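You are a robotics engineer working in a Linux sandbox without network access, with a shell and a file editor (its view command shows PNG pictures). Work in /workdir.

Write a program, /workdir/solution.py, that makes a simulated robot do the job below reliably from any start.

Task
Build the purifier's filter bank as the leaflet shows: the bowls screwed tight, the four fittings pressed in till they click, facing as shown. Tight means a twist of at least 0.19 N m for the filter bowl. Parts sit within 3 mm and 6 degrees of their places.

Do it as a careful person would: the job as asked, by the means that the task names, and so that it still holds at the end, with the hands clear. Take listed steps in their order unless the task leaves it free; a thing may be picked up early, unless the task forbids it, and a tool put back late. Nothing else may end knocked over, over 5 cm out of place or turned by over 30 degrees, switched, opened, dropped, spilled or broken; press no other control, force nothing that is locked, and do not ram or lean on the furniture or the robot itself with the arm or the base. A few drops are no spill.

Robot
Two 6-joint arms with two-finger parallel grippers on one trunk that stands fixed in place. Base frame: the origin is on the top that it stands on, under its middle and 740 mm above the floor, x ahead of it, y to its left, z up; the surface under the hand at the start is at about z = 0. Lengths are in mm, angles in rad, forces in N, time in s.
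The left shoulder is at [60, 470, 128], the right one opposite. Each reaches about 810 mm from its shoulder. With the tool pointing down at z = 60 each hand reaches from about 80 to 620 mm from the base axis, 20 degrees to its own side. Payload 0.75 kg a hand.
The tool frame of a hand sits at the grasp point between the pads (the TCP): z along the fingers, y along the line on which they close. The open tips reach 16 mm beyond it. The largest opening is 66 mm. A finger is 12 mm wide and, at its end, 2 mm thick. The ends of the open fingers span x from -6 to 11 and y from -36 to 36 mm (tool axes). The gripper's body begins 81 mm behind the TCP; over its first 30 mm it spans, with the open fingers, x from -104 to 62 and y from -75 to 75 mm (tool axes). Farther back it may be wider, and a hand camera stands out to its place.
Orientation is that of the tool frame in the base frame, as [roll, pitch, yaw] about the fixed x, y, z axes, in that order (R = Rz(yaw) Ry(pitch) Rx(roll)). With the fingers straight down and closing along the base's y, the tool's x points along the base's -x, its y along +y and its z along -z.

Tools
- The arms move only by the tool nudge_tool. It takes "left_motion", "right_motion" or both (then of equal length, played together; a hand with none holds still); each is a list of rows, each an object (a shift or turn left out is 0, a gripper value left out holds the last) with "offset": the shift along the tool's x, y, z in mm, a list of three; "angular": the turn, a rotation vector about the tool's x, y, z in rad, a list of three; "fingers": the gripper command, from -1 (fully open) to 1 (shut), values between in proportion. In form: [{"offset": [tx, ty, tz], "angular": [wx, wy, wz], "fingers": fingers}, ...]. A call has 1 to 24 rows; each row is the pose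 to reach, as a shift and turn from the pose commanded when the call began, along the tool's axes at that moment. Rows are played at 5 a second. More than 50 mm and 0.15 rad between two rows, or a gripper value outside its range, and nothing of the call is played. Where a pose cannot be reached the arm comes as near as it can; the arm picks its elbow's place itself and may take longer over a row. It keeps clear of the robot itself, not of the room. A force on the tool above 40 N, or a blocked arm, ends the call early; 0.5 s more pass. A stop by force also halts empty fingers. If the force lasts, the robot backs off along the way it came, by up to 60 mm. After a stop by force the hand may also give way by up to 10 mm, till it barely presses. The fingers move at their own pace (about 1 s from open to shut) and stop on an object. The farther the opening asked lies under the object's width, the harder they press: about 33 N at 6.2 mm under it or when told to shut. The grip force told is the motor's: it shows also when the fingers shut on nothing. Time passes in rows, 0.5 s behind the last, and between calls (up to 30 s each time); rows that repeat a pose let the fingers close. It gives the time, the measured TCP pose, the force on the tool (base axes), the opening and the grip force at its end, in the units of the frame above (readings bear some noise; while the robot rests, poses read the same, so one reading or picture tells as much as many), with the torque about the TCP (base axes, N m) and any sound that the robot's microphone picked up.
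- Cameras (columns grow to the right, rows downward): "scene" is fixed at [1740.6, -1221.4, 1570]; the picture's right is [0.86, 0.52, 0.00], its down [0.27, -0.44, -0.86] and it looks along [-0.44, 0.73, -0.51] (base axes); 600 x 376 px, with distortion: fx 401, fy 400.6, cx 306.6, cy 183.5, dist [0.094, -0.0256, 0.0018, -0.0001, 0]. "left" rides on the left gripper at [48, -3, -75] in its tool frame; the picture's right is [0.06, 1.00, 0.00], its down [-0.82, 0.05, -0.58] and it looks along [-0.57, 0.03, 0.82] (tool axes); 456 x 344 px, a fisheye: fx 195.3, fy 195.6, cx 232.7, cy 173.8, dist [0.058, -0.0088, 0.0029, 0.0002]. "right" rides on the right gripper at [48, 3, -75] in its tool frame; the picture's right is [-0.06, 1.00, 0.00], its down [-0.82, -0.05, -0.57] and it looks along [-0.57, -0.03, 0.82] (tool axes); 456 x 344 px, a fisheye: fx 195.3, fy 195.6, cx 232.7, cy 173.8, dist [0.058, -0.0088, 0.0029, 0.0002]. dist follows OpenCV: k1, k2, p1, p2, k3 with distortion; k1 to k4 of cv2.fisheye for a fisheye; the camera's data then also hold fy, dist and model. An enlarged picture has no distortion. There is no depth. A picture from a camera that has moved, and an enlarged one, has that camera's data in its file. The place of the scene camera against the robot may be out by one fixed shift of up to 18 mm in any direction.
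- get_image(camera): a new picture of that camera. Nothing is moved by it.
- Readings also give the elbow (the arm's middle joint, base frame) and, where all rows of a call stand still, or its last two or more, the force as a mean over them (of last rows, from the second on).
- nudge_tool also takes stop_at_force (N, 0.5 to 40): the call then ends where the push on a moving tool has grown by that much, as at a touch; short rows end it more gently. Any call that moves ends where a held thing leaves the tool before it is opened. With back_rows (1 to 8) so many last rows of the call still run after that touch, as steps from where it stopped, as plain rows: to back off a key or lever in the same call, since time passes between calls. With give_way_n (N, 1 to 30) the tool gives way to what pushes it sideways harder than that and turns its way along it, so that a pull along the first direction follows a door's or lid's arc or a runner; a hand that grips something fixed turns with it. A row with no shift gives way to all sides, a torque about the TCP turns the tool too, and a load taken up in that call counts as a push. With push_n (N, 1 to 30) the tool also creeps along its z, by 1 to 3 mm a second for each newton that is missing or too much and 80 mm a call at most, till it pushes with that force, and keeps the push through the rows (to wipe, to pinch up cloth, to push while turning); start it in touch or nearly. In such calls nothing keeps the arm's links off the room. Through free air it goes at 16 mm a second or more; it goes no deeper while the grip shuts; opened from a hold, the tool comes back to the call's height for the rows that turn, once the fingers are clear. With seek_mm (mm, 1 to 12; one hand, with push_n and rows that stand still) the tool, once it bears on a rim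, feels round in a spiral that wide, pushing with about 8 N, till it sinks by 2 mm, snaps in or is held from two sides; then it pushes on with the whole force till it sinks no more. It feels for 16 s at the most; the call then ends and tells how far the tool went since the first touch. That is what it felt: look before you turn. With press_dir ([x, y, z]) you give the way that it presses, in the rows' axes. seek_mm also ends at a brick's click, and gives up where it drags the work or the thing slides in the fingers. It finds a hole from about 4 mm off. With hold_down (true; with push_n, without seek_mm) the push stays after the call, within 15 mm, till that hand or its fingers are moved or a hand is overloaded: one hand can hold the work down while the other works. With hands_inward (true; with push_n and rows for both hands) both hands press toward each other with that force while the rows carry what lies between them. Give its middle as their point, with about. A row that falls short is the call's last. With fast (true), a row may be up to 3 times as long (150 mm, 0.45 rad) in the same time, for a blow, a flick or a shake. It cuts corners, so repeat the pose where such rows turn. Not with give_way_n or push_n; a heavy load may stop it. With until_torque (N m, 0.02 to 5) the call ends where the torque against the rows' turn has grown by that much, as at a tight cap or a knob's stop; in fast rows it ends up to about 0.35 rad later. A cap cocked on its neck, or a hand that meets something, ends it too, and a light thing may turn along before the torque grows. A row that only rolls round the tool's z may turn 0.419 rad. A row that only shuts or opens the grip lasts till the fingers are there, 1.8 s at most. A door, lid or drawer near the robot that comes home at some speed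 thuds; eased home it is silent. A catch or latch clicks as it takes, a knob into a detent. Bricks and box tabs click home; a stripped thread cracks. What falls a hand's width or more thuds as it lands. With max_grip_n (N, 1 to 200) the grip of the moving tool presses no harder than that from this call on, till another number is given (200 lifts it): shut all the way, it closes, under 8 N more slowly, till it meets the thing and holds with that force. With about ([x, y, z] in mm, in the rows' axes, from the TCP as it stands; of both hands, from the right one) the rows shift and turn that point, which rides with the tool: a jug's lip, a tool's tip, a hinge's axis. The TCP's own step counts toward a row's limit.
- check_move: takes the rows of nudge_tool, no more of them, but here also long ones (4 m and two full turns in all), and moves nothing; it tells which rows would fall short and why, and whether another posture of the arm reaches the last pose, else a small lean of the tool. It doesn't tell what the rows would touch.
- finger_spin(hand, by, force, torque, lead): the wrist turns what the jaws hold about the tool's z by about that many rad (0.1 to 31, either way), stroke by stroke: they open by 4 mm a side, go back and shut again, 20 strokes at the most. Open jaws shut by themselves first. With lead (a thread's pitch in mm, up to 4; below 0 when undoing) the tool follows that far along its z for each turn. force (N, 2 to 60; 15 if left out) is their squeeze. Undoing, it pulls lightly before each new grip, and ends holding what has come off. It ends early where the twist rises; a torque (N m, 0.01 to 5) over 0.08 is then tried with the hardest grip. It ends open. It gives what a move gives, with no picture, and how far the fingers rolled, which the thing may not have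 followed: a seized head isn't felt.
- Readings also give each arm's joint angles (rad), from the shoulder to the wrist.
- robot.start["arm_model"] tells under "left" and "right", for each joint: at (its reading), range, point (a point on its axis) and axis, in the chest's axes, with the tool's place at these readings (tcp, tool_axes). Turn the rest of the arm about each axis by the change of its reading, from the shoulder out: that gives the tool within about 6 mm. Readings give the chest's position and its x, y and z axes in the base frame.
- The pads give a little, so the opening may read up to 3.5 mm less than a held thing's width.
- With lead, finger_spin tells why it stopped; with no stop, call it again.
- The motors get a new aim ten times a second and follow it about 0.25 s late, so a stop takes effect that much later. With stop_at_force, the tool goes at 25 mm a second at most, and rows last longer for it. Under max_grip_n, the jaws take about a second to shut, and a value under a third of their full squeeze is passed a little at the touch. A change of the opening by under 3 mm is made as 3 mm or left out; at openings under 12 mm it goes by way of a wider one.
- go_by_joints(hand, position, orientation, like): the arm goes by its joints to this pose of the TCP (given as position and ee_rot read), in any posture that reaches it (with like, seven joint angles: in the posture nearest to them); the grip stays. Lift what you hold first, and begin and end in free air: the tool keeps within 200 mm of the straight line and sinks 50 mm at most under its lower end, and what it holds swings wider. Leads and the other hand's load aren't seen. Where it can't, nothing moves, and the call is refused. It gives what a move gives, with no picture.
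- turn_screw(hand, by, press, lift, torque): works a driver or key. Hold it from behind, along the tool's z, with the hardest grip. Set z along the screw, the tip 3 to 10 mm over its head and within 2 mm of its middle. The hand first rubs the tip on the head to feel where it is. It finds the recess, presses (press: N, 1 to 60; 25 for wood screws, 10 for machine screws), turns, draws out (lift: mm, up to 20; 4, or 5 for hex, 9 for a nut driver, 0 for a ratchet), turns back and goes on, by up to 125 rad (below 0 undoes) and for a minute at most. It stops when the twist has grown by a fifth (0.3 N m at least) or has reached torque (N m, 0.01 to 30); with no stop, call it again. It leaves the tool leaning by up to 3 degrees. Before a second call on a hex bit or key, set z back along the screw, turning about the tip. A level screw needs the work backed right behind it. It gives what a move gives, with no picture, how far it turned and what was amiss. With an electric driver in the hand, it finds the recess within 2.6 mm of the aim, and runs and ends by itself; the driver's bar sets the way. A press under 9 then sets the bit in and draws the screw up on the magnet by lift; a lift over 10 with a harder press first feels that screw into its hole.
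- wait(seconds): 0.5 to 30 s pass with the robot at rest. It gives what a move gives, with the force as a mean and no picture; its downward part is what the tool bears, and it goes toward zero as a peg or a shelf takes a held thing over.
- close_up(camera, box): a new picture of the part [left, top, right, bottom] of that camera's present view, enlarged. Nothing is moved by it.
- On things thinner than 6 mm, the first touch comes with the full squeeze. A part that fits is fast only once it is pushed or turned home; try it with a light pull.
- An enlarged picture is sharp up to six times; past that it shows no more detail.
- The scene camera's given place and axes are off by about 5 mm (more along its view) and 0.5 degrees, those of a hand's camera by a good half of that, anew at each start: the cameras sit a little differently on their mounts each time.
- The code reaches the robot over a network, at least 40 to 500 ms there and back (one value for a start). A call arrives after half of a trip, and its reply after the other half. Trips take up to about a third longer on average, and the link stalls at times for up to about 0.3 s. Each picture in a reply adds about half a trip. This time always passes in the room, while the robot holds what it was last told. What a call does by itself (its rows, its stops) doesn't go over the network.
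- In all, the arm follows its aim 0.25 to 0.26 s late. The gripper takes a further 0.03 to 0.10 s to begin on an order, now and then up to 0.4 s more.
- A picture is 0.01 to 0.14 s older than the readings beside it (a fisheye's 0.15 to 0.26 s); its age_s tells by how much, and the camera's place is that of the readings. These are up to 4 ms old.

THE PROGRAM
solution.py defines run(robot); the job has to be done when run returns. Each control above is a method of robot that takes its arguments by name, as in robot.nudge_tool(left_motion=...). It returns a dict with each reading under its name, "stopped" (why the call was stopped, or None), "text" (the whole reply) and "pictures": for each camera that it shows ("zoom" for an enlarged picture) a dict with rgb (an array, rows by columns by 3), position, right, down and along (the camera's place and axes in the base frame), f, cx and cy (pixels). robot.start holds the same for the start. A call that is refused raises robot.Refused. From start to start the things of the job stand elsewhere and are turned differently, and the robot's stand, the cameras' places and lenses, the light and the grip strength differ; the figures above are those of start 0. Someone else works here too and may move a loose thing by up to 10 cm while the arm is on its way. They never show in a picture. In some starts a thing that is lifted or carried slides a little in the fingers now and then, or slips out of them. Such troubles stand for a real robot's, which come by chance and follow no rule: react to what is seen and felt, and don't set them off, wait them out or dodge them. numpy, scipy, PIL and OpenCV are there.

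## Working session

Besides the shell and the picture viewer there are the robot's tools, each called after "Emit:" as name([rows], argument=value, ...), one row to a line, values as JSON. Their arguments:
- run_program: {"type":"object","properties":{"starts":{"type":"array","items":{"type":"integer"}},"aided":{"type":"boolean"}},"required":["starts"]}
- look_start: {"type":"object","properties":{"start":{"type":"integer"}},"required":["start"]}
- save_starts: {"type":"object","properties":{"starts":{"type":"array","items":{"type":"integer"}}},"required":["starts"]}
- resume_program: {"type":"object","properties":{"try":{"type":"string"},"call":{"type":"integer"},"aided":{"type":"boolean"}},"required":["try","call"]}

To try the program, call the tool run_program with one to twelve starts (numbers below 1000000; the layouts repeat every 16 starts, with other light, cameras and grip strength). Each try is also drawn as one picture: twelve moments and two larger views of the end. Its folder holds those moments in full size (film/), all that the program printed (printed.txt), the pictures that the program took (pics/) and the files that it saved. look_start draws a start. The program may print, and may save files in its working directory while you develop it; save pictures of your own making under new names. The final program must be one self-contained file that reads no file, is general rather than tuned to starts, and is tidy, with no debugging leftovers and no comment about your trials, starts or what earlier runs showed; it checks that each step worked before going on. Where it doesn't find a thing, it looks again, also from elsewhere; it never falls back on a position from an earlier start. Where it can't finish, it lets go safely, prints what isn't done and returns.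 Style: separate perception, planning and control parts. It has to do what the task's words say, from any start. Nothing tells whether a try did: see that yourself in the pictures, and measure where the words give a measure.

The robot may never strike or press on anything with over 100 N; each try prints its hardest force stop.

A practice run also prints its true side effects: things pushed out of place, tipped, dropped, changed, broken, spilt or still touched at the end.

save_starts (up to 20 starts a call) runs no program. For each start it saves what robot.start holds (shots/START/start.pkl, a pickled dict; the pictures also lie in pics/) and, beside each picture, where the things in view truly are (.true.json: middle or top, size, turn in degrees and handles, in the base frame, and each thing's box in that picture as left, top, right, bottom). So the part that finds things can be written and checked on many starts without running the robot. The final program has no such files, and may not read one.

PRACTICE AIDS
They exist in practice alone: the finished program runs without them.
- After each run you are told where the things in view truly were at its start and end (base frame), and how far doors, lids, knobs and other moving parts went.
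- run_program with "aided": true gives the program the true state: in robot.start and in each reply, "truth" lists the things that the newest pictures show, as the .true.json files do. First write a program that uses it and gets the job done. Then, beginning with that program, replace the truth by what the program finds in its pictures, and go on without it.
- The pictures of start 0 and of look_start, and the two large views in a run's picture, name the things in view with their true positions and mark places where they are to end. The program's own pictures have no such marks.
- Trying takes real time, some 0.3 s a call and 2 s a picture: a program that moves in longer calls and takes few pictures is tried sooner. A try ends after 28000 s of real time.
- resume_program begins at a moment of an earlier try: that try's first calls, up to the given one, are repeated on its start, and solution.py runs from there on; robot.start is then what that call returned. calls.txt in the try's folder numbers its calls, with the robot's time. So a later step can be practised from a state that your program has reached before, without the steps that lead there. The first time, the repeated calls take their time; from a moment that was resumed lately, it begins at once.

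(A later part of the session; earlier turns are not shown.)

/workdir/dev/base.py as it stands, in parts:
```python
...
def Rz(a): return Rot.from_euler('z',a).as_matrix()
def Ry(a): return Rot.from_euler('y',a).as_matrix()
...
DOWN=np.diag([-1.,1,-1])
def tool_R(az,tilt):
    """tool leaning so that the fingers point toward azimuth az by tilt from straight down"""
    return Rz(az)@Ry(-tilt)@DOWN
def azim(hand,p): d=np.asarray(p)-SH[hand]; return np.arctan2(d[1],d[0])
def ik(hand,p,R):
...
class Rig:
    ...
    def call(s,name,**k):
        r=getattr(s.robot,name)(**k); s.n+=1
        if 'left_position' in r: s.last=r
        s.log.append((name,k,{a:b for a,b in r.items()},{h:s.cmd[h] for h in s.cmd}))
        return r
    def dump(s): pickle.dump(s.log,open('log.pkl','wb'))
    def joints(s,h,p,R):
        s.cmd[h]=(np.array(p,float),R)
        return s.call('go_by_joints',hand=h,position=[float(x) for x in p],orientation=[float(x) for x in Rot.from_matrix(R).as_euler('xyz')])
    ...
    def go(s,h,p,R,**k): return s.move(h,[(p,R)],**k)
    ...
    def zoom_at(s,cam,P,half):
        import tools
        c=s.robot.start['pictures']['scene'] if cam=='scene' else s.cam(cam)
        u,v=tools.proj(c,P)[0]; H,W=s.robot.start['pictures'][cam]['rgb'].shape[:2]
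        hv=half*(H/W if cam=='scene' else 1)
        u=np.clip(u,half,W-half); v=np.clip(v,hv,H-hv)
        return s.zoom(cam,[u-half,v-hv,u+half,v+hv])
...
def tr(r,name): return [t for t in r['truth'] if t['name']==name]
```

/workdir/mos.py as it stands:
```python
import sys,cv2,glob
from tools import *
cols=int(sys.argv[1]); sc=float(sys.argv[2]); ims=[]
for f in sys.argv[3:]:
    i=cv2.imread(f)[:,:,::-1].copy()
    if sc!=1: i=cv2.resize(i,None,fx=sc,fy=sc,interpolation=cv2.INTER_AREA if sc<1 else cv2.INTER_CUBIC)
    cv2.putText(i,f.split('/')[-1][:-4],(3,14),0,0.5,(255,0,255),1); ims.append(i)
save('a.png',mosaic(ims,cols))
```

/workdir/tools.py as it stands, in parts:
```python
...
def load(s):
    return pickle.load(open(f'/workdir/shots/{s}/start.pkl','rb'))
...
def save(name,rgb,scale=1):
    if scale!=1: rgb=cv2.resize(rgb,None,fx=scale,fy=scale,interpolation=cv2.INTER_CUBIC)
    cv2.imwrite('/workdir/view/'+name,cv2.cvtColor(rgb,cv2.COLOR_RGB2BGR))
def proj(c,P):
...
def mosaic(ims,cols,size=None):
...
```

View /workdir/view/a.png

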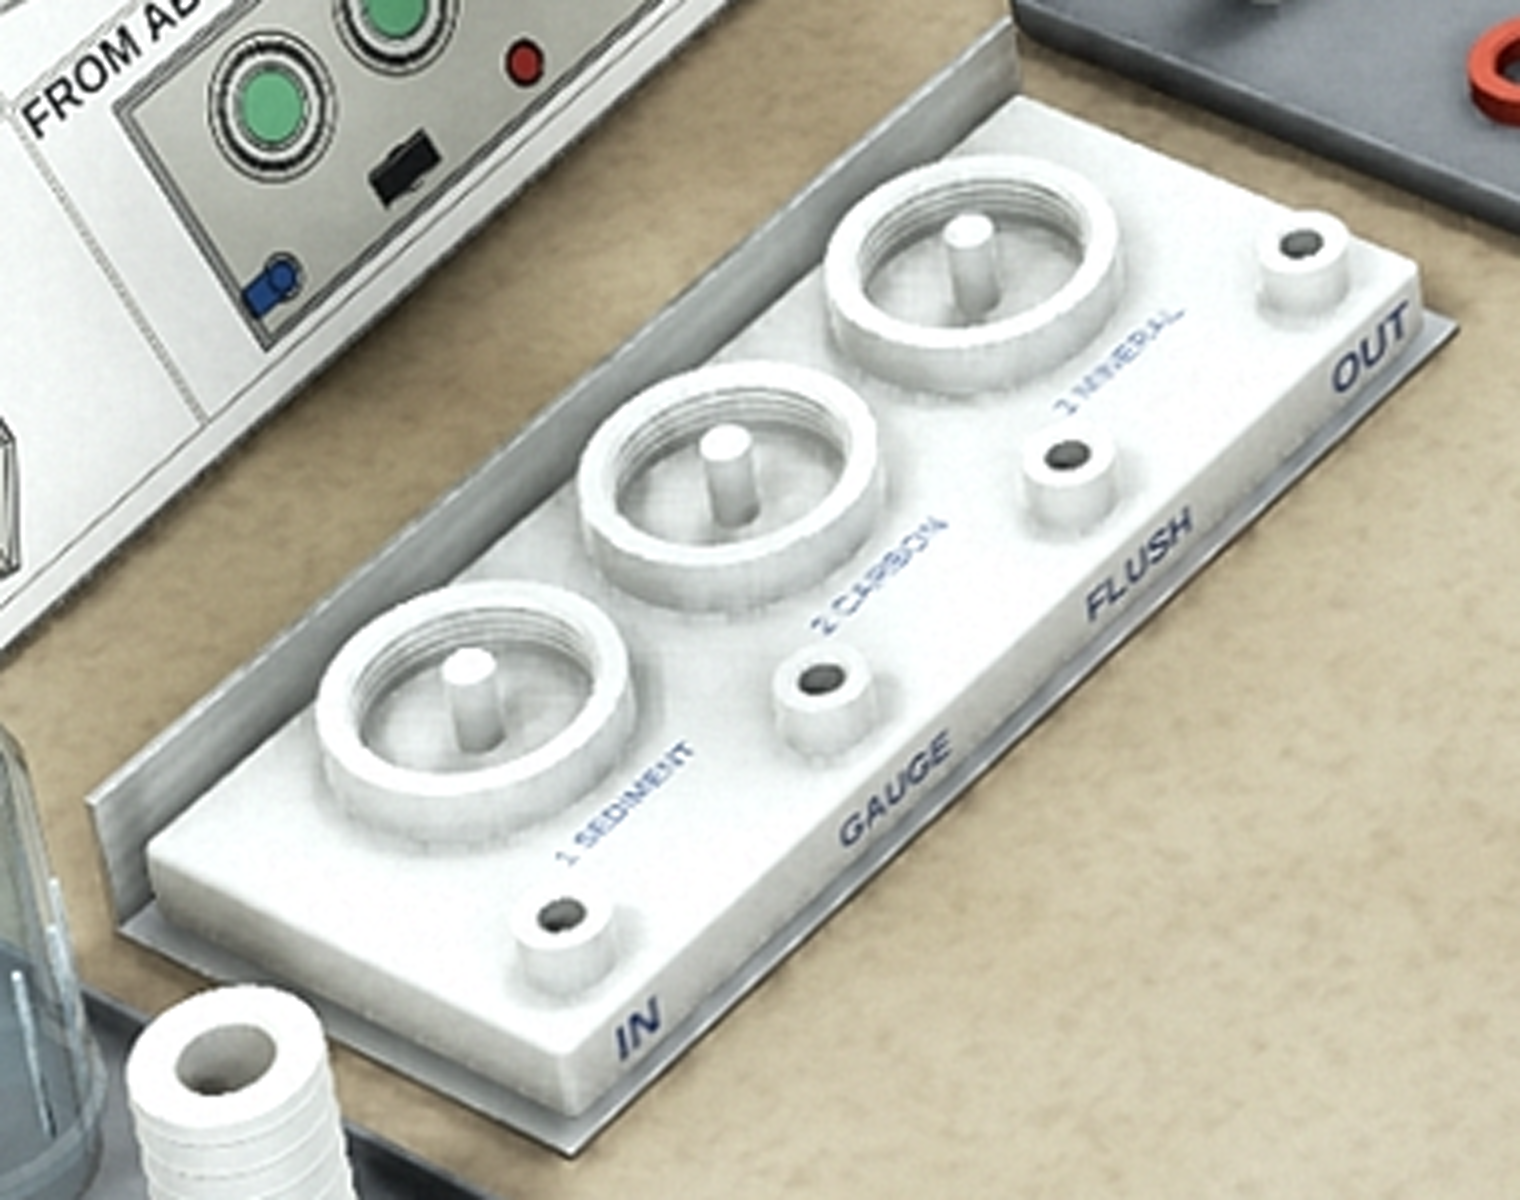

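```bash
cd /workdir; cat > dev/ba.py <<'EOF'
import sys; sys.path[:0]=['/workdir/dev','/workdir']
from base import *; from tools import *
from scipy.optimize import least_squares
from scipy.ndimage import gaussian_filter1d
def pics(run,kind='zoom'):
    out=[]; last=None
    for name,k,r,cmd in pickle.load(open(f'/workdir/runs/{run}/log.pkl','rb')):
        if 'left_position' in r: last=r
        for c,p in r.get('pictures',{}).items():
            if kind is None or (c=='zoom')==(kind=='zoom'):
                p=dict(p); p['camera']=k['camera']; p['last']=last; p['cmd']=cmd; p['truth']=r.get('truth'); out.append(p)
    return out
def moved(c,x):
    R=Rot.from_rotvec(x[3:6]).as_matrix(); d=dict(c)
    d['position']=c['position']+x[:3]
    for k in ('right','down','along'): d[k]=R@c[k]
    return d
def circle(c,r,n=40,a0=0,a1=2*np.pi):
    a=a0+(a1-a0)*(np.arange(n)+.5)/n
    return np.asarray(c)+r*np.c_[np.cos(a),np.sin(a),0*a],np.c_[-np.sin(a),np.cos(a),0*a]
def line(a,b,n=20):
    a,b=np.array(a,float),np.array(b,float); t=(np.arange(n)+.5)/n
    return a+np.outer(t,b-a),np.tile((b-a)/np.linalg.norm(b-a),(n,1))
def sil(c,r,z0,z1,eye,n=8):
    d=eye[:2]-np.asarray(c[:2]); D=np.linalg.norm(d); a=np.arctan2(d[1],d[0]); b=np.arccos(min(1,r/D)); P=[];T=[]
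    for s in (-1,1):
        q=np.asarray(c[:2])+r*np.array([np.cos(a+s*b),np.sin(a+s*b)])
        p,t=line([*q,z0],[*q,z1],n); P.append(p);T.append(t)
    return np.vstack(P),np.vstack(T)
def search(c,P,T,half,thr=2.0):
    uv=proj(c,P); t=proj(c,P+0.1*T)-uv; t/=np.linalg.norm(t,axis=1)[:,None]+1e-12; n=np.c_[t[:,1],-t[:,0]]
    img=c.setdefault('f32',c['rgb'].astype(np.float32)); s=np.arange(-half-3,half+4)
    prof=0
    for w in (-2,-1,0,1,2):
        q=uv[:,None]+s[None,:,None]*n[:,None]+w*t[:,None]
        prof=prof+cv2.remap(img,q[...,0].astype(np.float32),q[...,1].astype(np.float32),cv2.INTER_LINEAR,borderMode=cv2.BORDER_REPLICATE)/5
    g=np.linalg.norm(gaussian_filter1d(prof,1.0,axis=1,order=1),axis=2)/1.73
    pk=(g[:,1:-1]>g[:,:-2])&(g[:,1:-1]>=g[:,2:])&(g[:,1:-1]>thr)&(abs(s[1:-1])<=half)
    sc=np.where(pk,np.sqrt(g[:,1:-1])*np.exp(-0.5*(s[1:-1]/(0.5*half))**2),0); i=sc.argmax(1)+1; k=np.arange(len(i))
    off=s[i]+0.5*(g[k,i-1]-g[k,i+1])/(g[k,i-1]-2*g[k,i]+g[k,i+1]-1e-9)
    H,W=img.shape[:2]; ok=(sc.max(1)>0)&(uv[:,0]>3)&(uv[:,0]<W-4)&(uv[:,1]>3)&(uv[:,1]<H-4)&((P-c['position'])@c['along']>10)
    return uv+off[:,None]*n,n,ok,g[k,i]
def draw(c,P,scale=1,col=(255,0,0),im=None):
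    if im is None: im=cv2.resize(c['rgb'],None,fx=scale,fy=scale,interpolation=cv2.INTER_CUBIC)
    for u,v in (proj(c,P)+.5)*scale-.5:
        if abs(u)<1e4 and abs(v)<1e4: cv2.circle(im,(int(u*16),int(v*16)),14,col,-1,cv2.LINE_AA,4)
    return im
def shift_search(c,P,T,rng=80):
    g=cv2.GaussianBlur(c['rgb'].astype(np.float32).mean(2),(0,0),2); gx,gy=cv2.Sobel(g,-1,1,0)/8,cv2.Sobel(g,-1,0,1)/8
    uv=proj(c,P); t=proj(c,P+0.1*T)-uv; t/=np.linalg.norm(t,axis=1)[:,None]+1e-12
    pad=rng+200; gx=np.pad(gx,pad); gy=np.pad(gy,pad); S=np.zeros((2*rng+1,2*rng+1))
    H,W=g.shape
    for (u,v),(tx,ty) in zip(np.round(uv).astype(int),t):
        if -100<u<W+100 and -100<v<H+100:
            sl=np.s_[v+pad-rng:v+pad+rng+1,u+pad-rng:u+pad+rng+1]; S+=np.minimum(abs(gx[sl]*ty-gy[sl]*tx),4)
    v,u=np.unravel_index(S.argmax(),S.shape); return np.array([u-rng,v-rng])
EOF
cat > dev/t2.py <<'EOF'
from ba import *
G=dict(sx=-16,pitch=82,px=46,py1=41,py2=123,zc=44,ro=34,ri=29,zp=40,rpi=4.5,rpo=9,zg=47,rg=3.5,rg2=5.5,zg2=45,zb=28)
def model(G,eye):
    L=[]
    for k in (-1,0,1):
        c=[G['sx'],k*G['pitch']]
        L+=[circle(c+[G['zc']],G['ro']),circle(c+[G['zc']],G['ri']),circle(c+[G['zg']],G['rg'],12)]
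    for y in (-G['py2'],-G['py1'],G['py1'],G['py2']):
        L+=[circle([G['px'],y,G['zp']],G['rpi'],20),circle([G['px'],y,G['zp']],G['rpo'],20)]
    return np.vstack([l[0] for l in L]),np.vstack([l[1] for l in L])
H=np.array([419,-38,0]);R=Rz(np.radians(1))
if __name__=='__main__':
  ims=[]
  for c in pics('005_start0')[6::2]:
    P,T=model(G,None); P=P@R.T+H; T=T@R.T
    ims.append(draw(c,P)); print(c['f'],shift_search(c,P,T))
  save('a.png',mosaic(ims,4))
EOF
python3 dev/t2.py
```

```text
319.4 [-14 -10]
302.4 [ 12 -10]
303.8 [ -9 -18]
299.6 [28 -1]
295.1 [ 20 -29]
328.5 [ 12 -38]
293.2 [-11   3]
```

View /workdir/view/a.png

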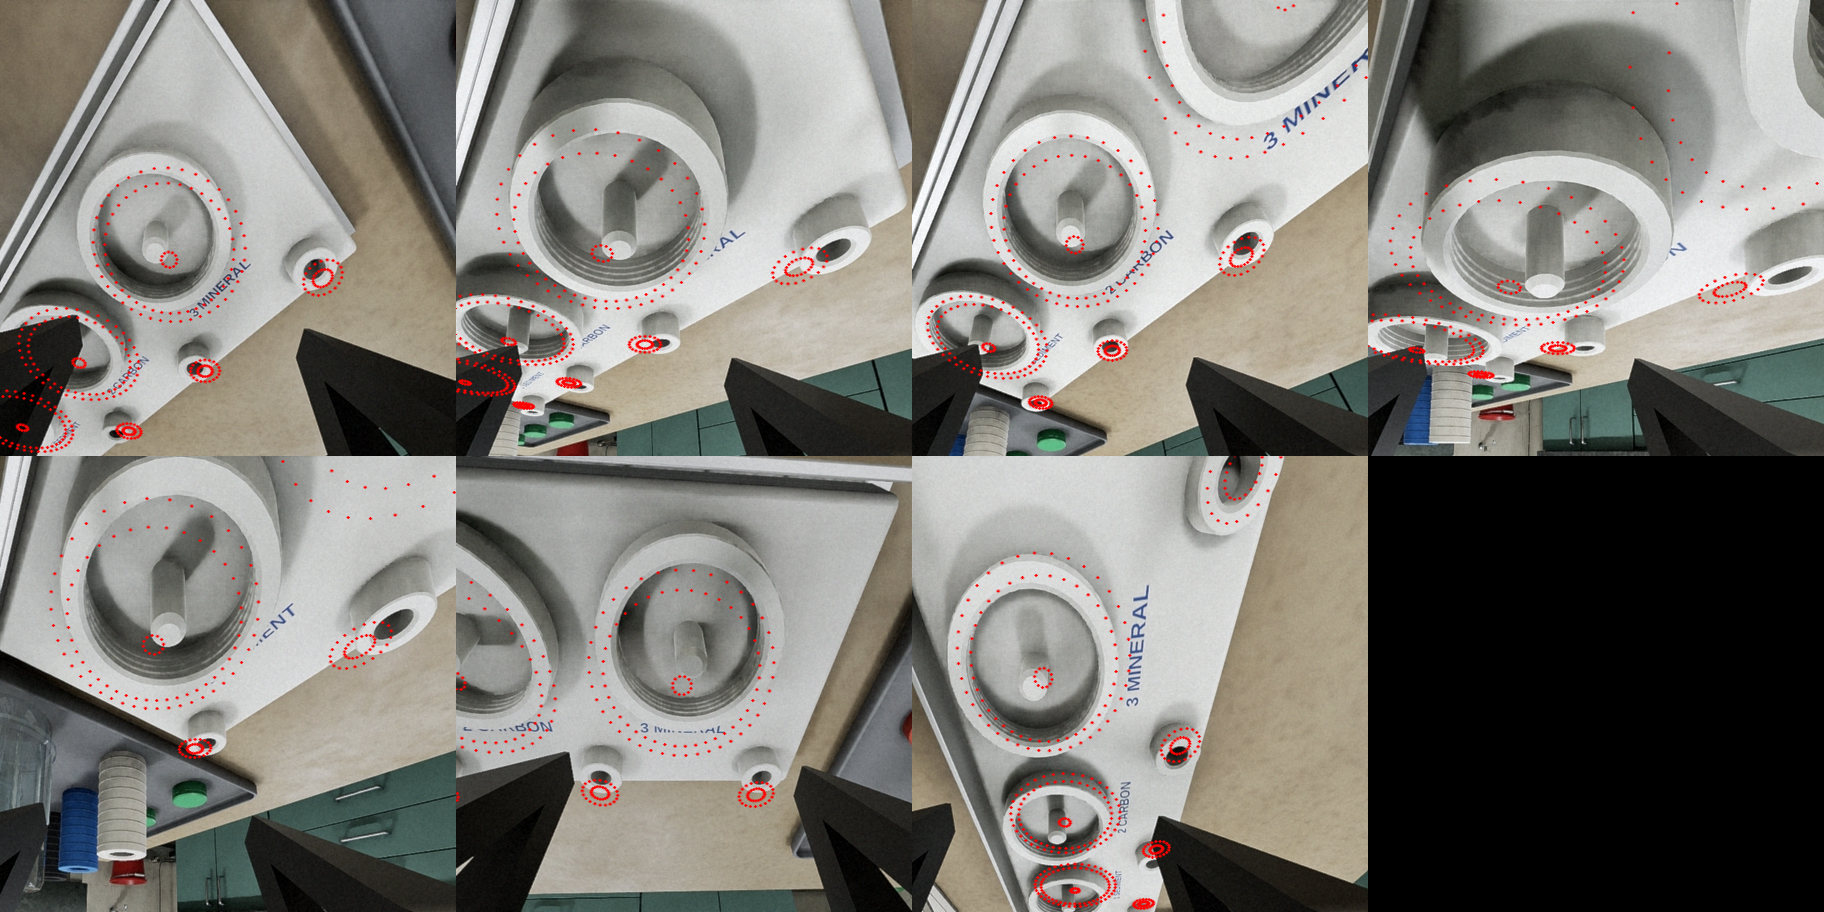

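```bash
cd /workdir; cat > dev/t3.py <<'EOF'
from ba import *
G=dict(sx=-16,pitch=82,px=46,py1=41,py2=123,zc=44,ro=33,ri=28,zp=40,rpi=4.5,rpo=9,zg=47,rg=3.5,rg2=5.5,zg2=45,zb=28,rs=34,bx=60,by=142,ri2=26.5,zi2=42.5)
H=np.array([419,-38,0]);R=Rz(np.radians(1))
def model(G,eye):
    L=[]; e=R.T@(eye-H)
    for k in (-1,0,1):
        c=[G['sx'],k*G['pitch']]; a=np.arctan2(e[1]-c[1],e[0]-c[0])
        L+=[circle(c+[G['zc']],G['ro'],20,a-1,a+1),circle(c+[G['zc']],G['ri'],20,a-1.2,a+1.2),circle(c+[G['zc']],G['ri'],16,a+2,a+4.28),circle(c+[G['zg']],G['rg'],12),
            circle(c+[G['zg2']],G['rg2'],6,a-1,a+1),sil(c,G['rg2'],36,44,e,5),circle(c+[G['zi2']],G['ri2'],16,a+2,a+4.28)]
    for y in (-G['py2'],-G['py1'],G['py1'],G['py2']):
        a=np.arctan2(e[1]-y,e[0]-G['px'])
        L+=[circle([G['px'],y,G['zp']],G['rpi'],20),circle([G['px'],y,G['zp']],G['rpo'],20)]
    L+=[line([G['bx'],-135,G['zb']],[G['bx'],135,G['zb']],60)]
    return np.vstack([l[0] for l in L])@R.T+H,np.vstack([l[1] for l in L])@R.T
C=pics('005_start0')[6::2]
man=[dict(g3=(154,250),p4=(313,267),p3=(195,368),p2=(116,433),g2=(50,345)),dict(g3=(163,249),p4=(379,247),p3=(205,343),p2=(124,380),p1=(77,406),g2=(61,345)),
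dict(g2=(158,235),p3=(333,238),p2=(198,345),p1=(124,402),g1=(68,348)),dict(g2=(176,288),p3=(422,273),p2=(216,348),p1=(131,376),g1=(67,357)),
dict(g1=(168,176),p2=(396,162),p1=(205,287)),dict(g3=(236,210),p3=(144,320),p4=(305,320)),dict(g3=(122,231),p4=(323,20),p3=(264,296),p2=(235,403),g2=(146,383))]
del man[0]['g2']
def pt(G,n):
    i=int(n[1])
    p=[G['sx'],(i-2)*G['pitch'],G['zg']] if n[0]=='g' else [G['px'],[-G['py2'],-G['py1'],G['py1'],G['py2']][i-1],G['zp']]
    return R@p+H
def solve(free,res):
    global G,X
    def un(v):
        g=dict(G); g.update(zip(free,v[:len(free)])); return g,v[len(free):].reshape(-1,6)
    def f(v):
        g,x=un(v); return np.concatenate([res(g,x),(x/[8,8,8,.06,.06,.06]).ravel()*.3,(v[:len(free)]-v0[:len(free)])/10])
    v0=np.r_[[G[k] for k in free],X.ravel()]
    s=least_squares(f,v0,loss='cauchy',f_scale=FS,x_scale=np.r_[np.ones(len(free)),np.tile([1,1,1,.01,.01,.01],len(X))],max_nfev=15); G,X=un(s.x); return s
X=np.zeros((len(C),6)); FS=50
solve(['px','zp'],lambda g,x:np.concatenate([(proj(moved(c,xi),pt(g,n))[0]-uv) for c,xi,m in zip(C,x,man) for n,uv in m.items()]))
print(G['px'],G['zp'])
for half,free in [(10,['px','zp','zc','ro','ri','bx']),(7,['px','zp','zc','ro','ri','bx','rpi','rpo','rg','rg2'])]+[(h,[k for k in G if k not in('sx','pitch','zg','by','rs')]) for h in (5,4,3,3)]:
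    obs=[]; eyes=[]
    for c,x in zip(C,X):
        m=moved(c,x); eyes.append(m['position']); obs.append(search(m,*model(G,m['position']),half))
    FS=half/5
    s=solve(free,lambda g,x:np.concatenate([((proj(moved(c,xi),model(g,e)[0])-o[0])*o[1]).sum(1)[o[2]] for c,xi,o,e in zip(C,x,obs,eyes)]))
    print(half,np.median(abs(s.fun)).round(2),{k:round(float(v),2) for k,v in G.items()})
for c,x in zip(C,X):
    m=moved(c,x); L=c['last']; p=np.array(L['left_position']); Rr=Rot.from_euler('xyz',L['left_ee_rot']).as_matrix(); dR=Rot.from_rotvec(x[3:]).as_matrix()
    print('tcp err',(m['position']+dR@(p-c['position'])-p).round(1),'rot(tool)',np.degrees(Rr.T@x[3:]).round(1),L['left_joint angles'])
save('a.png',mosaic([draw(moved(c,x),model(G,moved(c,x)['position'])[0],2) for c,x in list(zip(C,X))[:4]],2))
pickle.dump((G,X),open('/tmp/ba.pkl','wb'))
EOF
time python3 dev/t3.py
```

```text
45.654490833006065 35.88192818064157
10 1.08 {'sx': -16.0, 'pitch': 82.0, 'px': 46.22, 'py1': 41.0, 'py2': 123.0, 'zc': 41.37, 'ro': 33.09, 'ri': 27.31, 'zp': 38.84, 'rpi': 4.5, 'rpo': 9.0, 'zg': 47.0, 'rg': 3.5, 'rg2': 5.5, 'zg2': 45.0, 'zb': 28.0, 'rs': 34.0, 'bx': 60.75, 'by': 142.0, 'ri2': 26.5, 'zi2': 42.5}
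7 0.63 {'sx': -16.0, 'pitch': 82.0, 'px': 46.43, 'py1': 41.0, 'py2': 123.0, 'zc': 40.87, 'ro': 33.15, 'ri': 27.31, 'zp': 40.12, 'rpi': 4.89, 'rpo': 10.12, 'zg': 47.0, 'rg': 3.84, 'rg2': 5.34, 'zg2': 45.0, 'zb': 28.0, 'rs': 34.0, 'bx': 61.44, 'by': 142.0, 'ri2': 26.5, 'zi2': 42.5}
5 0.4 {'sx': -16.0, 'pitch': 82.0, 'px': 46.86, 'py1': 41.16, 'py2': 123.26, 'zc': 40.15, 'ro': 32.95, 'ri': 27.31, 'zp': 38.35, 'rpi': 4.89, 'rpo': 10.35, 'zg': 47.0, 'rg': 3.85, 'rg2': 5.5, 'zg2': 45.07, 'zb': 24.32, 'rs': 34.0, 'bx': 63.03, 'by': 142.0, 'ri2': 27.29, 'zi2': 40.26}
4 0.32 {'sx': -16.0, 'pitch': 82.0, 'px': 47.02, 'py1': 41.1, 'py2': 123.28, 'zc': 40.1, 'ro': 32.86, 'ri': 27.36, 'zp': 38.17, 'rpi': 4.88, 'rpo': 10.36, 'zg': 47.0, 'rg': 3.78, 'rg2': 5.53, 'zg2': 45.12, 'zb': 23.99, 'rs': 34.0, 'bx': 63.27, 'by': 142.0, 'ri2': 27.5, 'zi2': 39.98}
3 0.29 {'sx': -16.0, 'pitch': 82.0, 'px': 47.05, 'py1': 41.09, 'py2': 123.24, 'zc': 40.09, 'ro': 32.84, 'ri': 27.43, 'zp': 38.22, 'rpi': 4.86, 'rpo': 10.36, 'zg': 47.0, 'rg': 3.75, 'rg2': 5.55, 'zg2': 45.16, 'zb': 24.06, 'rs': 34.0, 'bx': 63.31, 'by': 142.0, 'ri2': 27.56, 'zi2': 39.96}
3 0.28 {'sx': -16.0, 'pitch': 82.0, 'px': 47.09, 'py1': 41.07, 'py2': 123.13, 'zc': 40.01, 'ro': 32.77, 'ri': 27.53, 'zp': 38.22, 'rpi': 4.87, 'rpo': 10.34, 'zg': 47.0, 'rg': 3.75, 'rg2': 5.54, 'zg2': 45.14, 'zb': 23.95, 'rs': 34.0, 'bx': 63.49, 'by': 142.0, 'ri2': 27.63, 'zi2': 39.88}
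tcp err [ 4.  -4.  -6.7] rot(tool) [-4.3 -0.1 -0.4] [0.873, 0.592, 0.0, 1.061, 0.005, 1.337, -0.003]
tcp err [ -1.  -11.1  -6.1] rot(tool) [-1.2  0.   2.5] [0.88, 0.346, 0.0, 1.688, -0.01, 0.457, 0.012]
tcp err [ 2.3 -7.2 -6.8] rot(tool) [-3.5 -0.5  0.7] [0.977, 0.675, 0.0, 0.97, -0.035, 1.079, 0.079]
tcp err [ -4.2 -13.8  -5.7] rot(tool) [-0.3 -0.2  2.6] [0.986, 0.529, 0.0, 1.524, -0.222, 0.283, 0.265]
tcp err [ -1.5 -10.8  -6.1] rot(tool) [-1.7 -0.7  2.1] [1.063, 0.764, 0.0, 0.939, -0.117, 0.682, 0.168]
tcp err [ 5.5 -4.8 -4. ] rot(tool) [-2.5 -4.4 -0.5] [0.965, 0.648, 0.0, 1.038, -0.222, 1.349, 0.99]
tcp err [  1.1  -4.7 -11.4] rot(tool) [-1.7  3.6 -0.2] [0.815, 0.635, 0.0, 1.019, 0.283, 1.302, -0.977]
real	0m23.569s
user	0m30.644s
sys	0m0.129s
```

View /workdir/view/a.png

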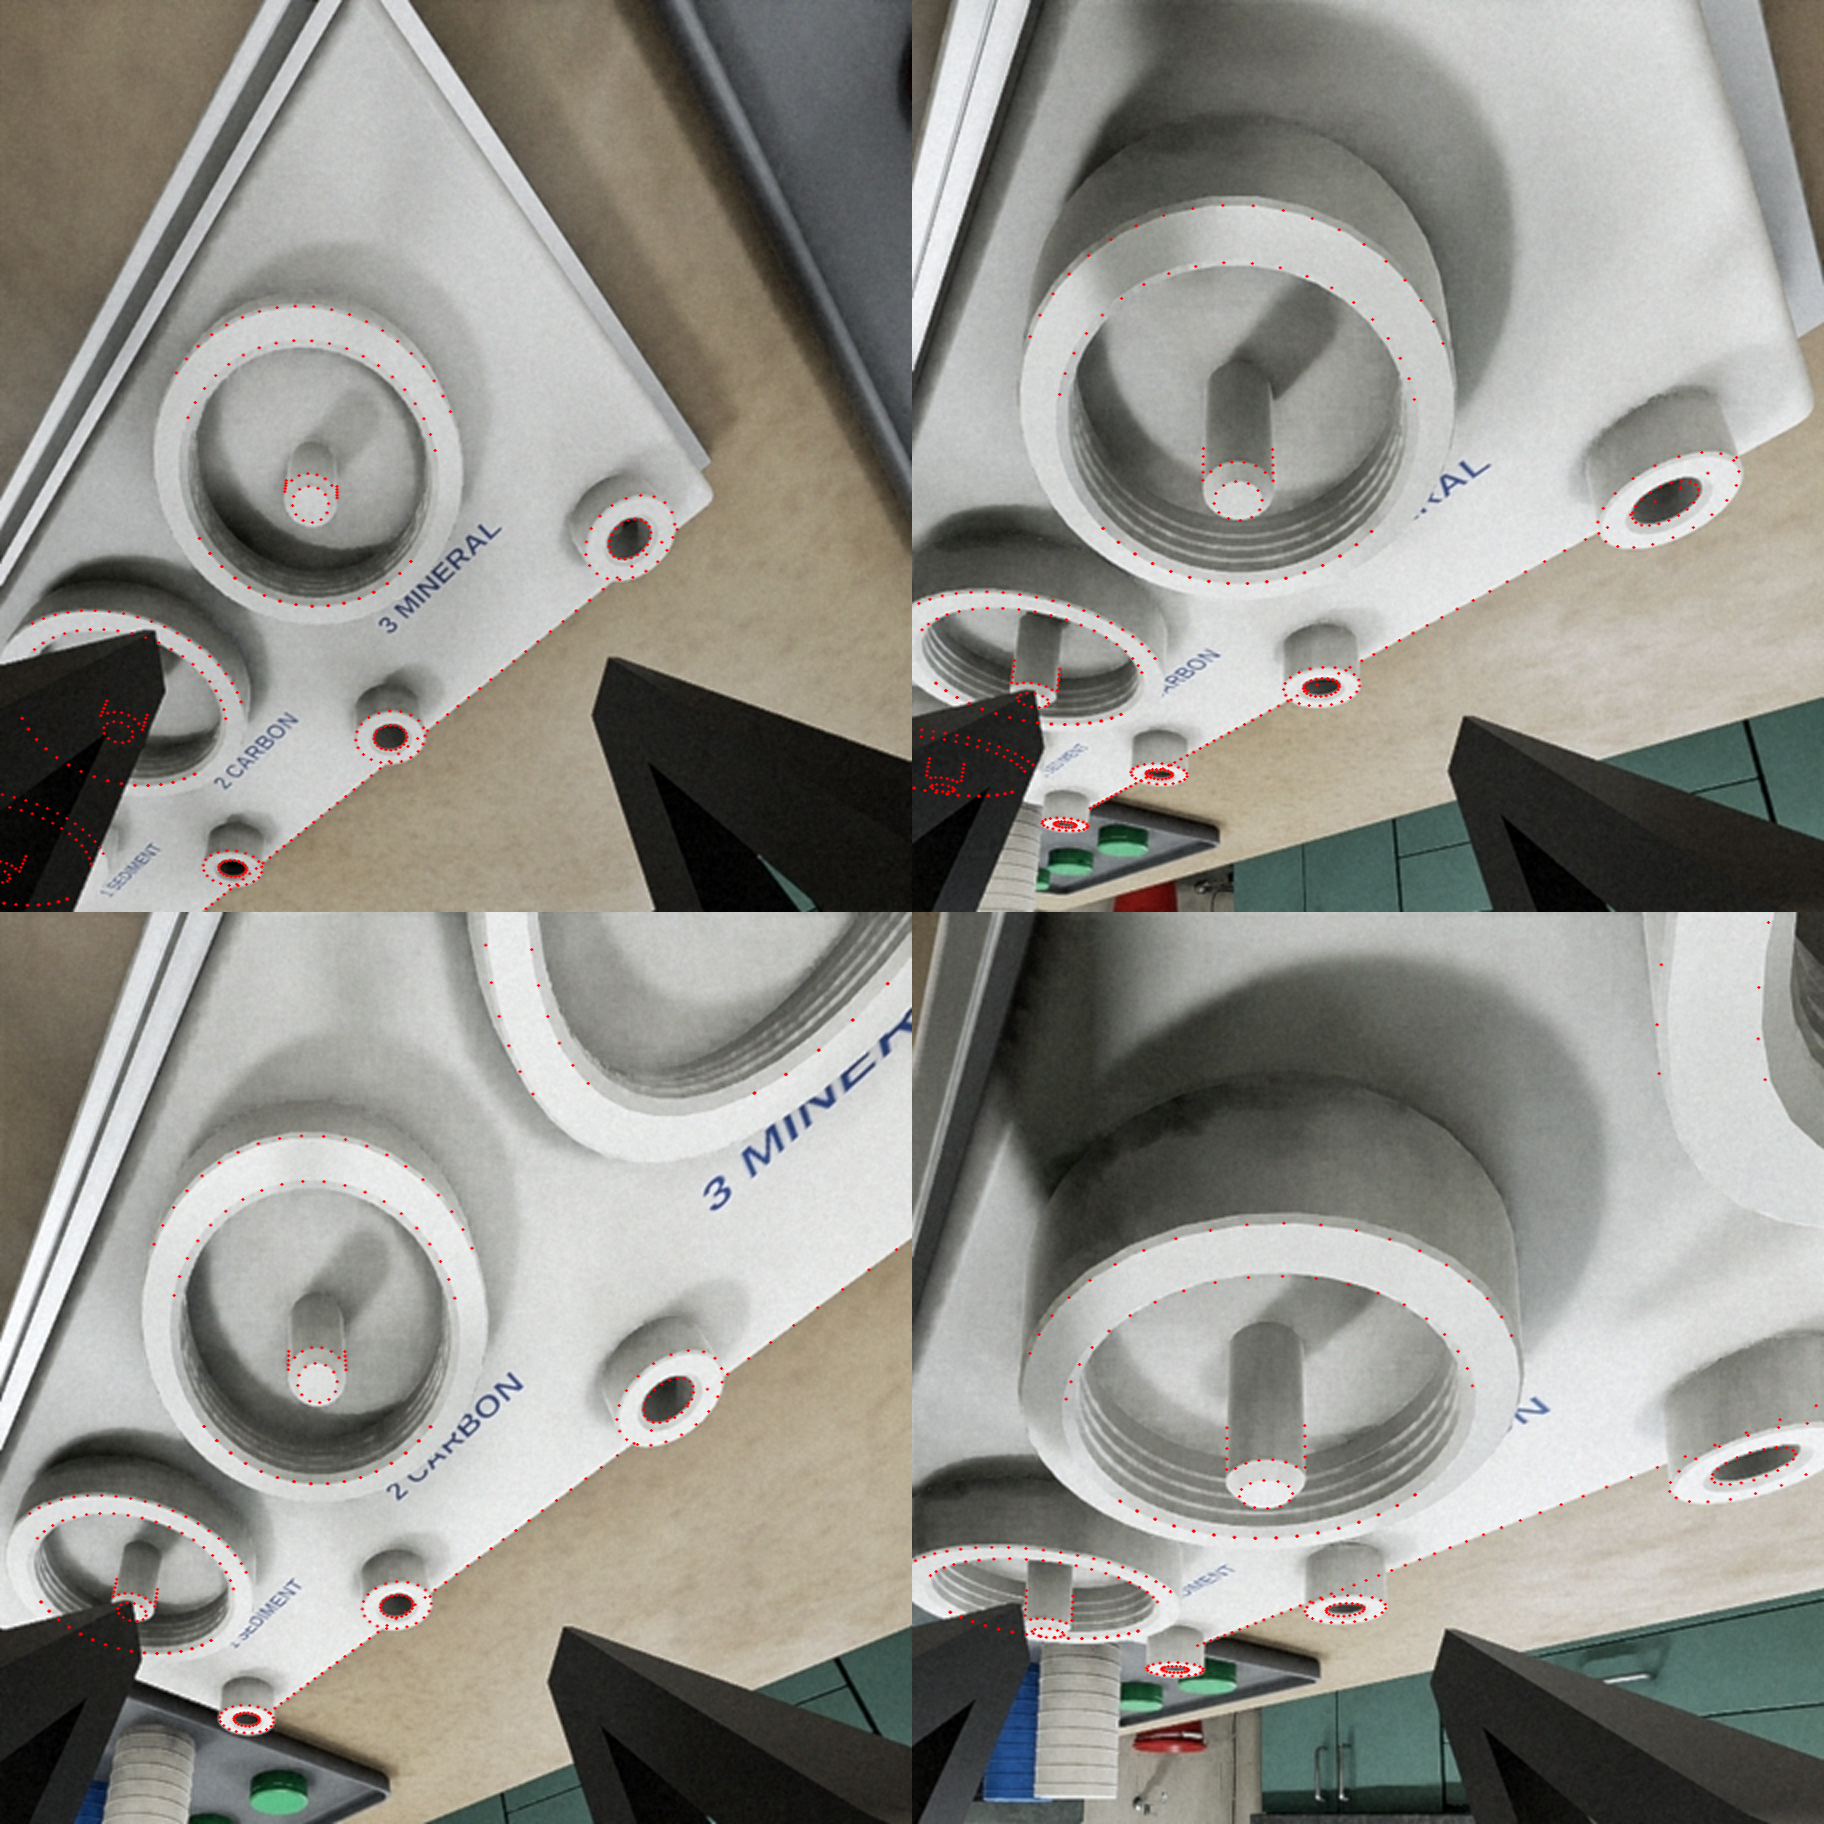

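```bash
cd /workdir
cat > solution.py <<'EOF'
import sys; sys.path[:0]=['/workdir/dev','/workdir']
from base import *
D=np.radians
def run(robot):
    g=Rig(robot); rng=np.random.default_rng(1)
    hd=tr(robot.start,'filter head')[0]; H=np.array(hd['centre'])
    g.joints('right',[350,-500,300],tool_R(0,0))
    g.joints('left',[350,500,300],tool_R(0,0))
    for h,sg in (('left',1),('right',-1)):
        g.go(h,[400,sg*250,280],tool_R(-sg*0.6,0.3))
        n=0
        while n<16:
            p=H+[rng.uniform(-50,40),sg*rng.uniform(-40,170),rng.uniform(135,230)]
            R=Rz(azim(h,p)+rng.uniform(-.7,.7))@Ry(-rng.uniform(-.1,.6))@DOWN@Rz(rng.uniform(-.7,.7)*(n%2))
            s=ik(h,p,R)
            if s is None or s[1]>590 or s[0][4]<0.3 or s[0][4]>2.0 or abs(s[0][3])>1.2: continue
            n+=1
            g.go(h,p,R,hold=3); g.call('wait',seconds=0.5)
            g.zoom_at(h,H,100)
            if n%4==0:
                for k in range(3):
                    g.go(h,p+rng.normal(size=3)*8,R@Rot.from_rotvec(rng.normal(size=3)*.04).as_matrix(),hold=3); g.call('wait',seconds=0.5)
                    g.zoom_at(h,H,100)
        p=H+[0,sg*100,170]; R=tool_R(azim(h,p),0.5)
        g.go(h,p,R,hold=3)
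        for ax in range(3):
            for d in [2,4,6,8,10,15,20,25,30,28,26,24,20,15,10,5,0]:
                g.go(h,p+np.eye(3)[ax]*d,R,hold=2)
        g.call('wait',seconds=2);g.call('wait',seconds=5)
        g.go(h,[350,sg*500,300],tool_R(0,0))
    g.dump()
EOF
```

```text
(no output)
```

Emit:
run_program(starts=[0,2], aided=true)

```text
start 0: the program ran to its end; ended at 362 s after 282 calls; force stops 0; side effects: none; picture: runs/006_start0/film.png
truly, at the start (base frame, mm): filter head middle [419.0, -38.0, 24.0], turned 91.0 degrees; core tube middle [366.0, 185.0, 52.0], turned 92.0 degrees; rubber seal middle [446.0, 188.0, 9.0], turned 92.0 degrees; sediment cartridge middle [472.0, -255.0, 44.0], turned 90.0 degrees; end cap middle [550.0, -415.0, 11.0], turned 90.0 degrees; core tube middle [363.0, 265.0, 52.0], turned 92.0 degrees; rubber seal middle [443.0, 268.0, 9.0], turned 92.0 degrees; carbon cartridge middle [472.0, -415.0, 44.0], turned 90.0 degrees; end cap middle [550.0, -335.0, 11.0], turned 90.0 degrees; core tube middle [361.0, 345.0, 52.0], turned 92.0 degrees; rubber seal middle [441.0, 348.0, 9.0], turned 92.0 degrees; mineral cartridge middle [472.0, -335.0, 44.0], turned 90.0 degrees; end cap middle [550.0, -255.0, 11.0], turned 90.0 degrees; filter bowl middle [398.0, -527.0, 28.0], turned 58.0 degrees; filter bowl middle [385.0, -335.0, 60.0], turned 90.0 degrees; filter bowl middle [385.0, -255.0, 60.0], turned 90.0 degrees
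truly, at the end (base frame, mm): filter head middle [419.0, -38.0, 24.0], turned 91.0 degrees; core tube middle [366.0, 185.0, 52.0], turned 92.0 degrees; rubber seal middle [446.0, 188.0, 9.0], turned 92.0 degrees; sediment cartridge middle [472.0, -255.0, 44.0], turned 90.0 degrees; end cap middle [550.0, -415.0, 11.0], turned 90.0 degrees; core tube middle [363.0, 265.0, 52.0], turned 92.0 degrees; rubber seal middle [443.0, 268.0, 9.0], turned 92.0 degrees; carbon cartridge middle [472.0, -415.0, 44.0], turned 90.0 degrees; end cap middle [550.0, -335.0, 11.0], turned 90.0 degrees; core tube middle [361.0, 345.0, 52.0], turned 92.0 degrees; rubber seal middle [441.0, 348.0, 9.0], turned 92.0 degrees; mineral cartridge middle [472.0, -335.0, 44.0], turned 90.0 degrees; end cap middle [550.0, -255.0, 11.0], turned 90.0 degrees; filter bowl middle [398.0, -527.0, 28.0], turned 58.0 degrees; filter bowl middle [385.0, -335.0, 60.0], turned 90.0 degrees; filter bowl middle [385.0, -255.0, 60.0], turned 90.0 degrees

start 2: the program ran to its end; ended at 380 s after 282 calls; force stops 0; side effects: none; picture: runs/006_start2/film.png
truly, at the start (base frame, mm): filter head middle [524.0, 23.0, 24.0], turned 89.0 degrees; core tube middle [409.0, 269.0, 52.0], turned 83.0 degrees; rubber seal middle [489.0, 259.0, 9.0], turned 83.0 degrees; sediment cartridge middle [522.0, -205.0, 44.0], turned 90.0 degrees; end cap middle [600.0, -365.0, 11.0], turned 90.0 degrees; core tube middle [419.0, 349.0, 52.0], turned 83.0 degrees; rubber seal middle [498.0, 339.0, 9.0], turned 83.0 degrees; carbon cartridge middle [522.0, -365.0, 44.0], turned 90.0 degrees; end cap middle [600.0, -285.0, 11.0], turned 90.0 degrees; core tube middle [429.0, 428.0,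 52.0], turned 83.0 degrees; rubber seal middle [508.0, 418.0, 9.0], turned 83.0 degrees; mineral cartridge middle [522.0, -285.0, 44.0], turned 90.0 degrees; end cap middle [600.0, -205.0, 11.0], turned 90.0 degrees; filter bowl middle [435.0, -365.0, 60.0], turned 90.0 degrees; filter bowl middle [435.0, -285.0, 60.0], turned 90.0 degrees; filter bowl middle [435.0, -205.0, 60.0], turned 90.0 degrees
truly, at the end (base frame, mm): filter head middle [524.0, 23.0, 24.0], turned 89.0 degrees; core tube middle [409.0, 269.0, 52.0], turned 83.0 degrees; rubber seal middle [489.0, 259.0, 9.0], turned 83.0 degrees; sediment cartridge middle [522.0, -205.0, 44.0], turned 90.0 degrees; end cap middle [600.0, -365.0, 11.0], turned 90.0 degrees; core tube middle [419.0, 349.0, 52.0], turned 83.0 degrees; rubber seal middle [498.0, 339.0, 9.0], turned 83.0 degrees; carbon cartridge middle [522.0, -365.0, 44.0], turned 90.0 degrees; end cap middle [600.0, -285.0, 11.0], turned 90.0 degrees; core tube middle [429.0, 428.0, 52.0], turned 83.0 degrees; rubber seal middle [508.0, 418.0, 9.0], turned 83.0 degrees; mineral cartridge middle [522.0, -285.0, 44.0], turned 90.0 degrees; end cap middle [600.0, -205.0, 11.0], turned 90.0 degrees; filter bowl middle [435.0, -365.0, 60.0], turned 90.0 degrees; filter bowl middle [435.0, -285.0, 60.0], turned 90.0 degrees; filter bowl middle [435.0, -205.0, 60.0], turned 90.0 degrees
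```

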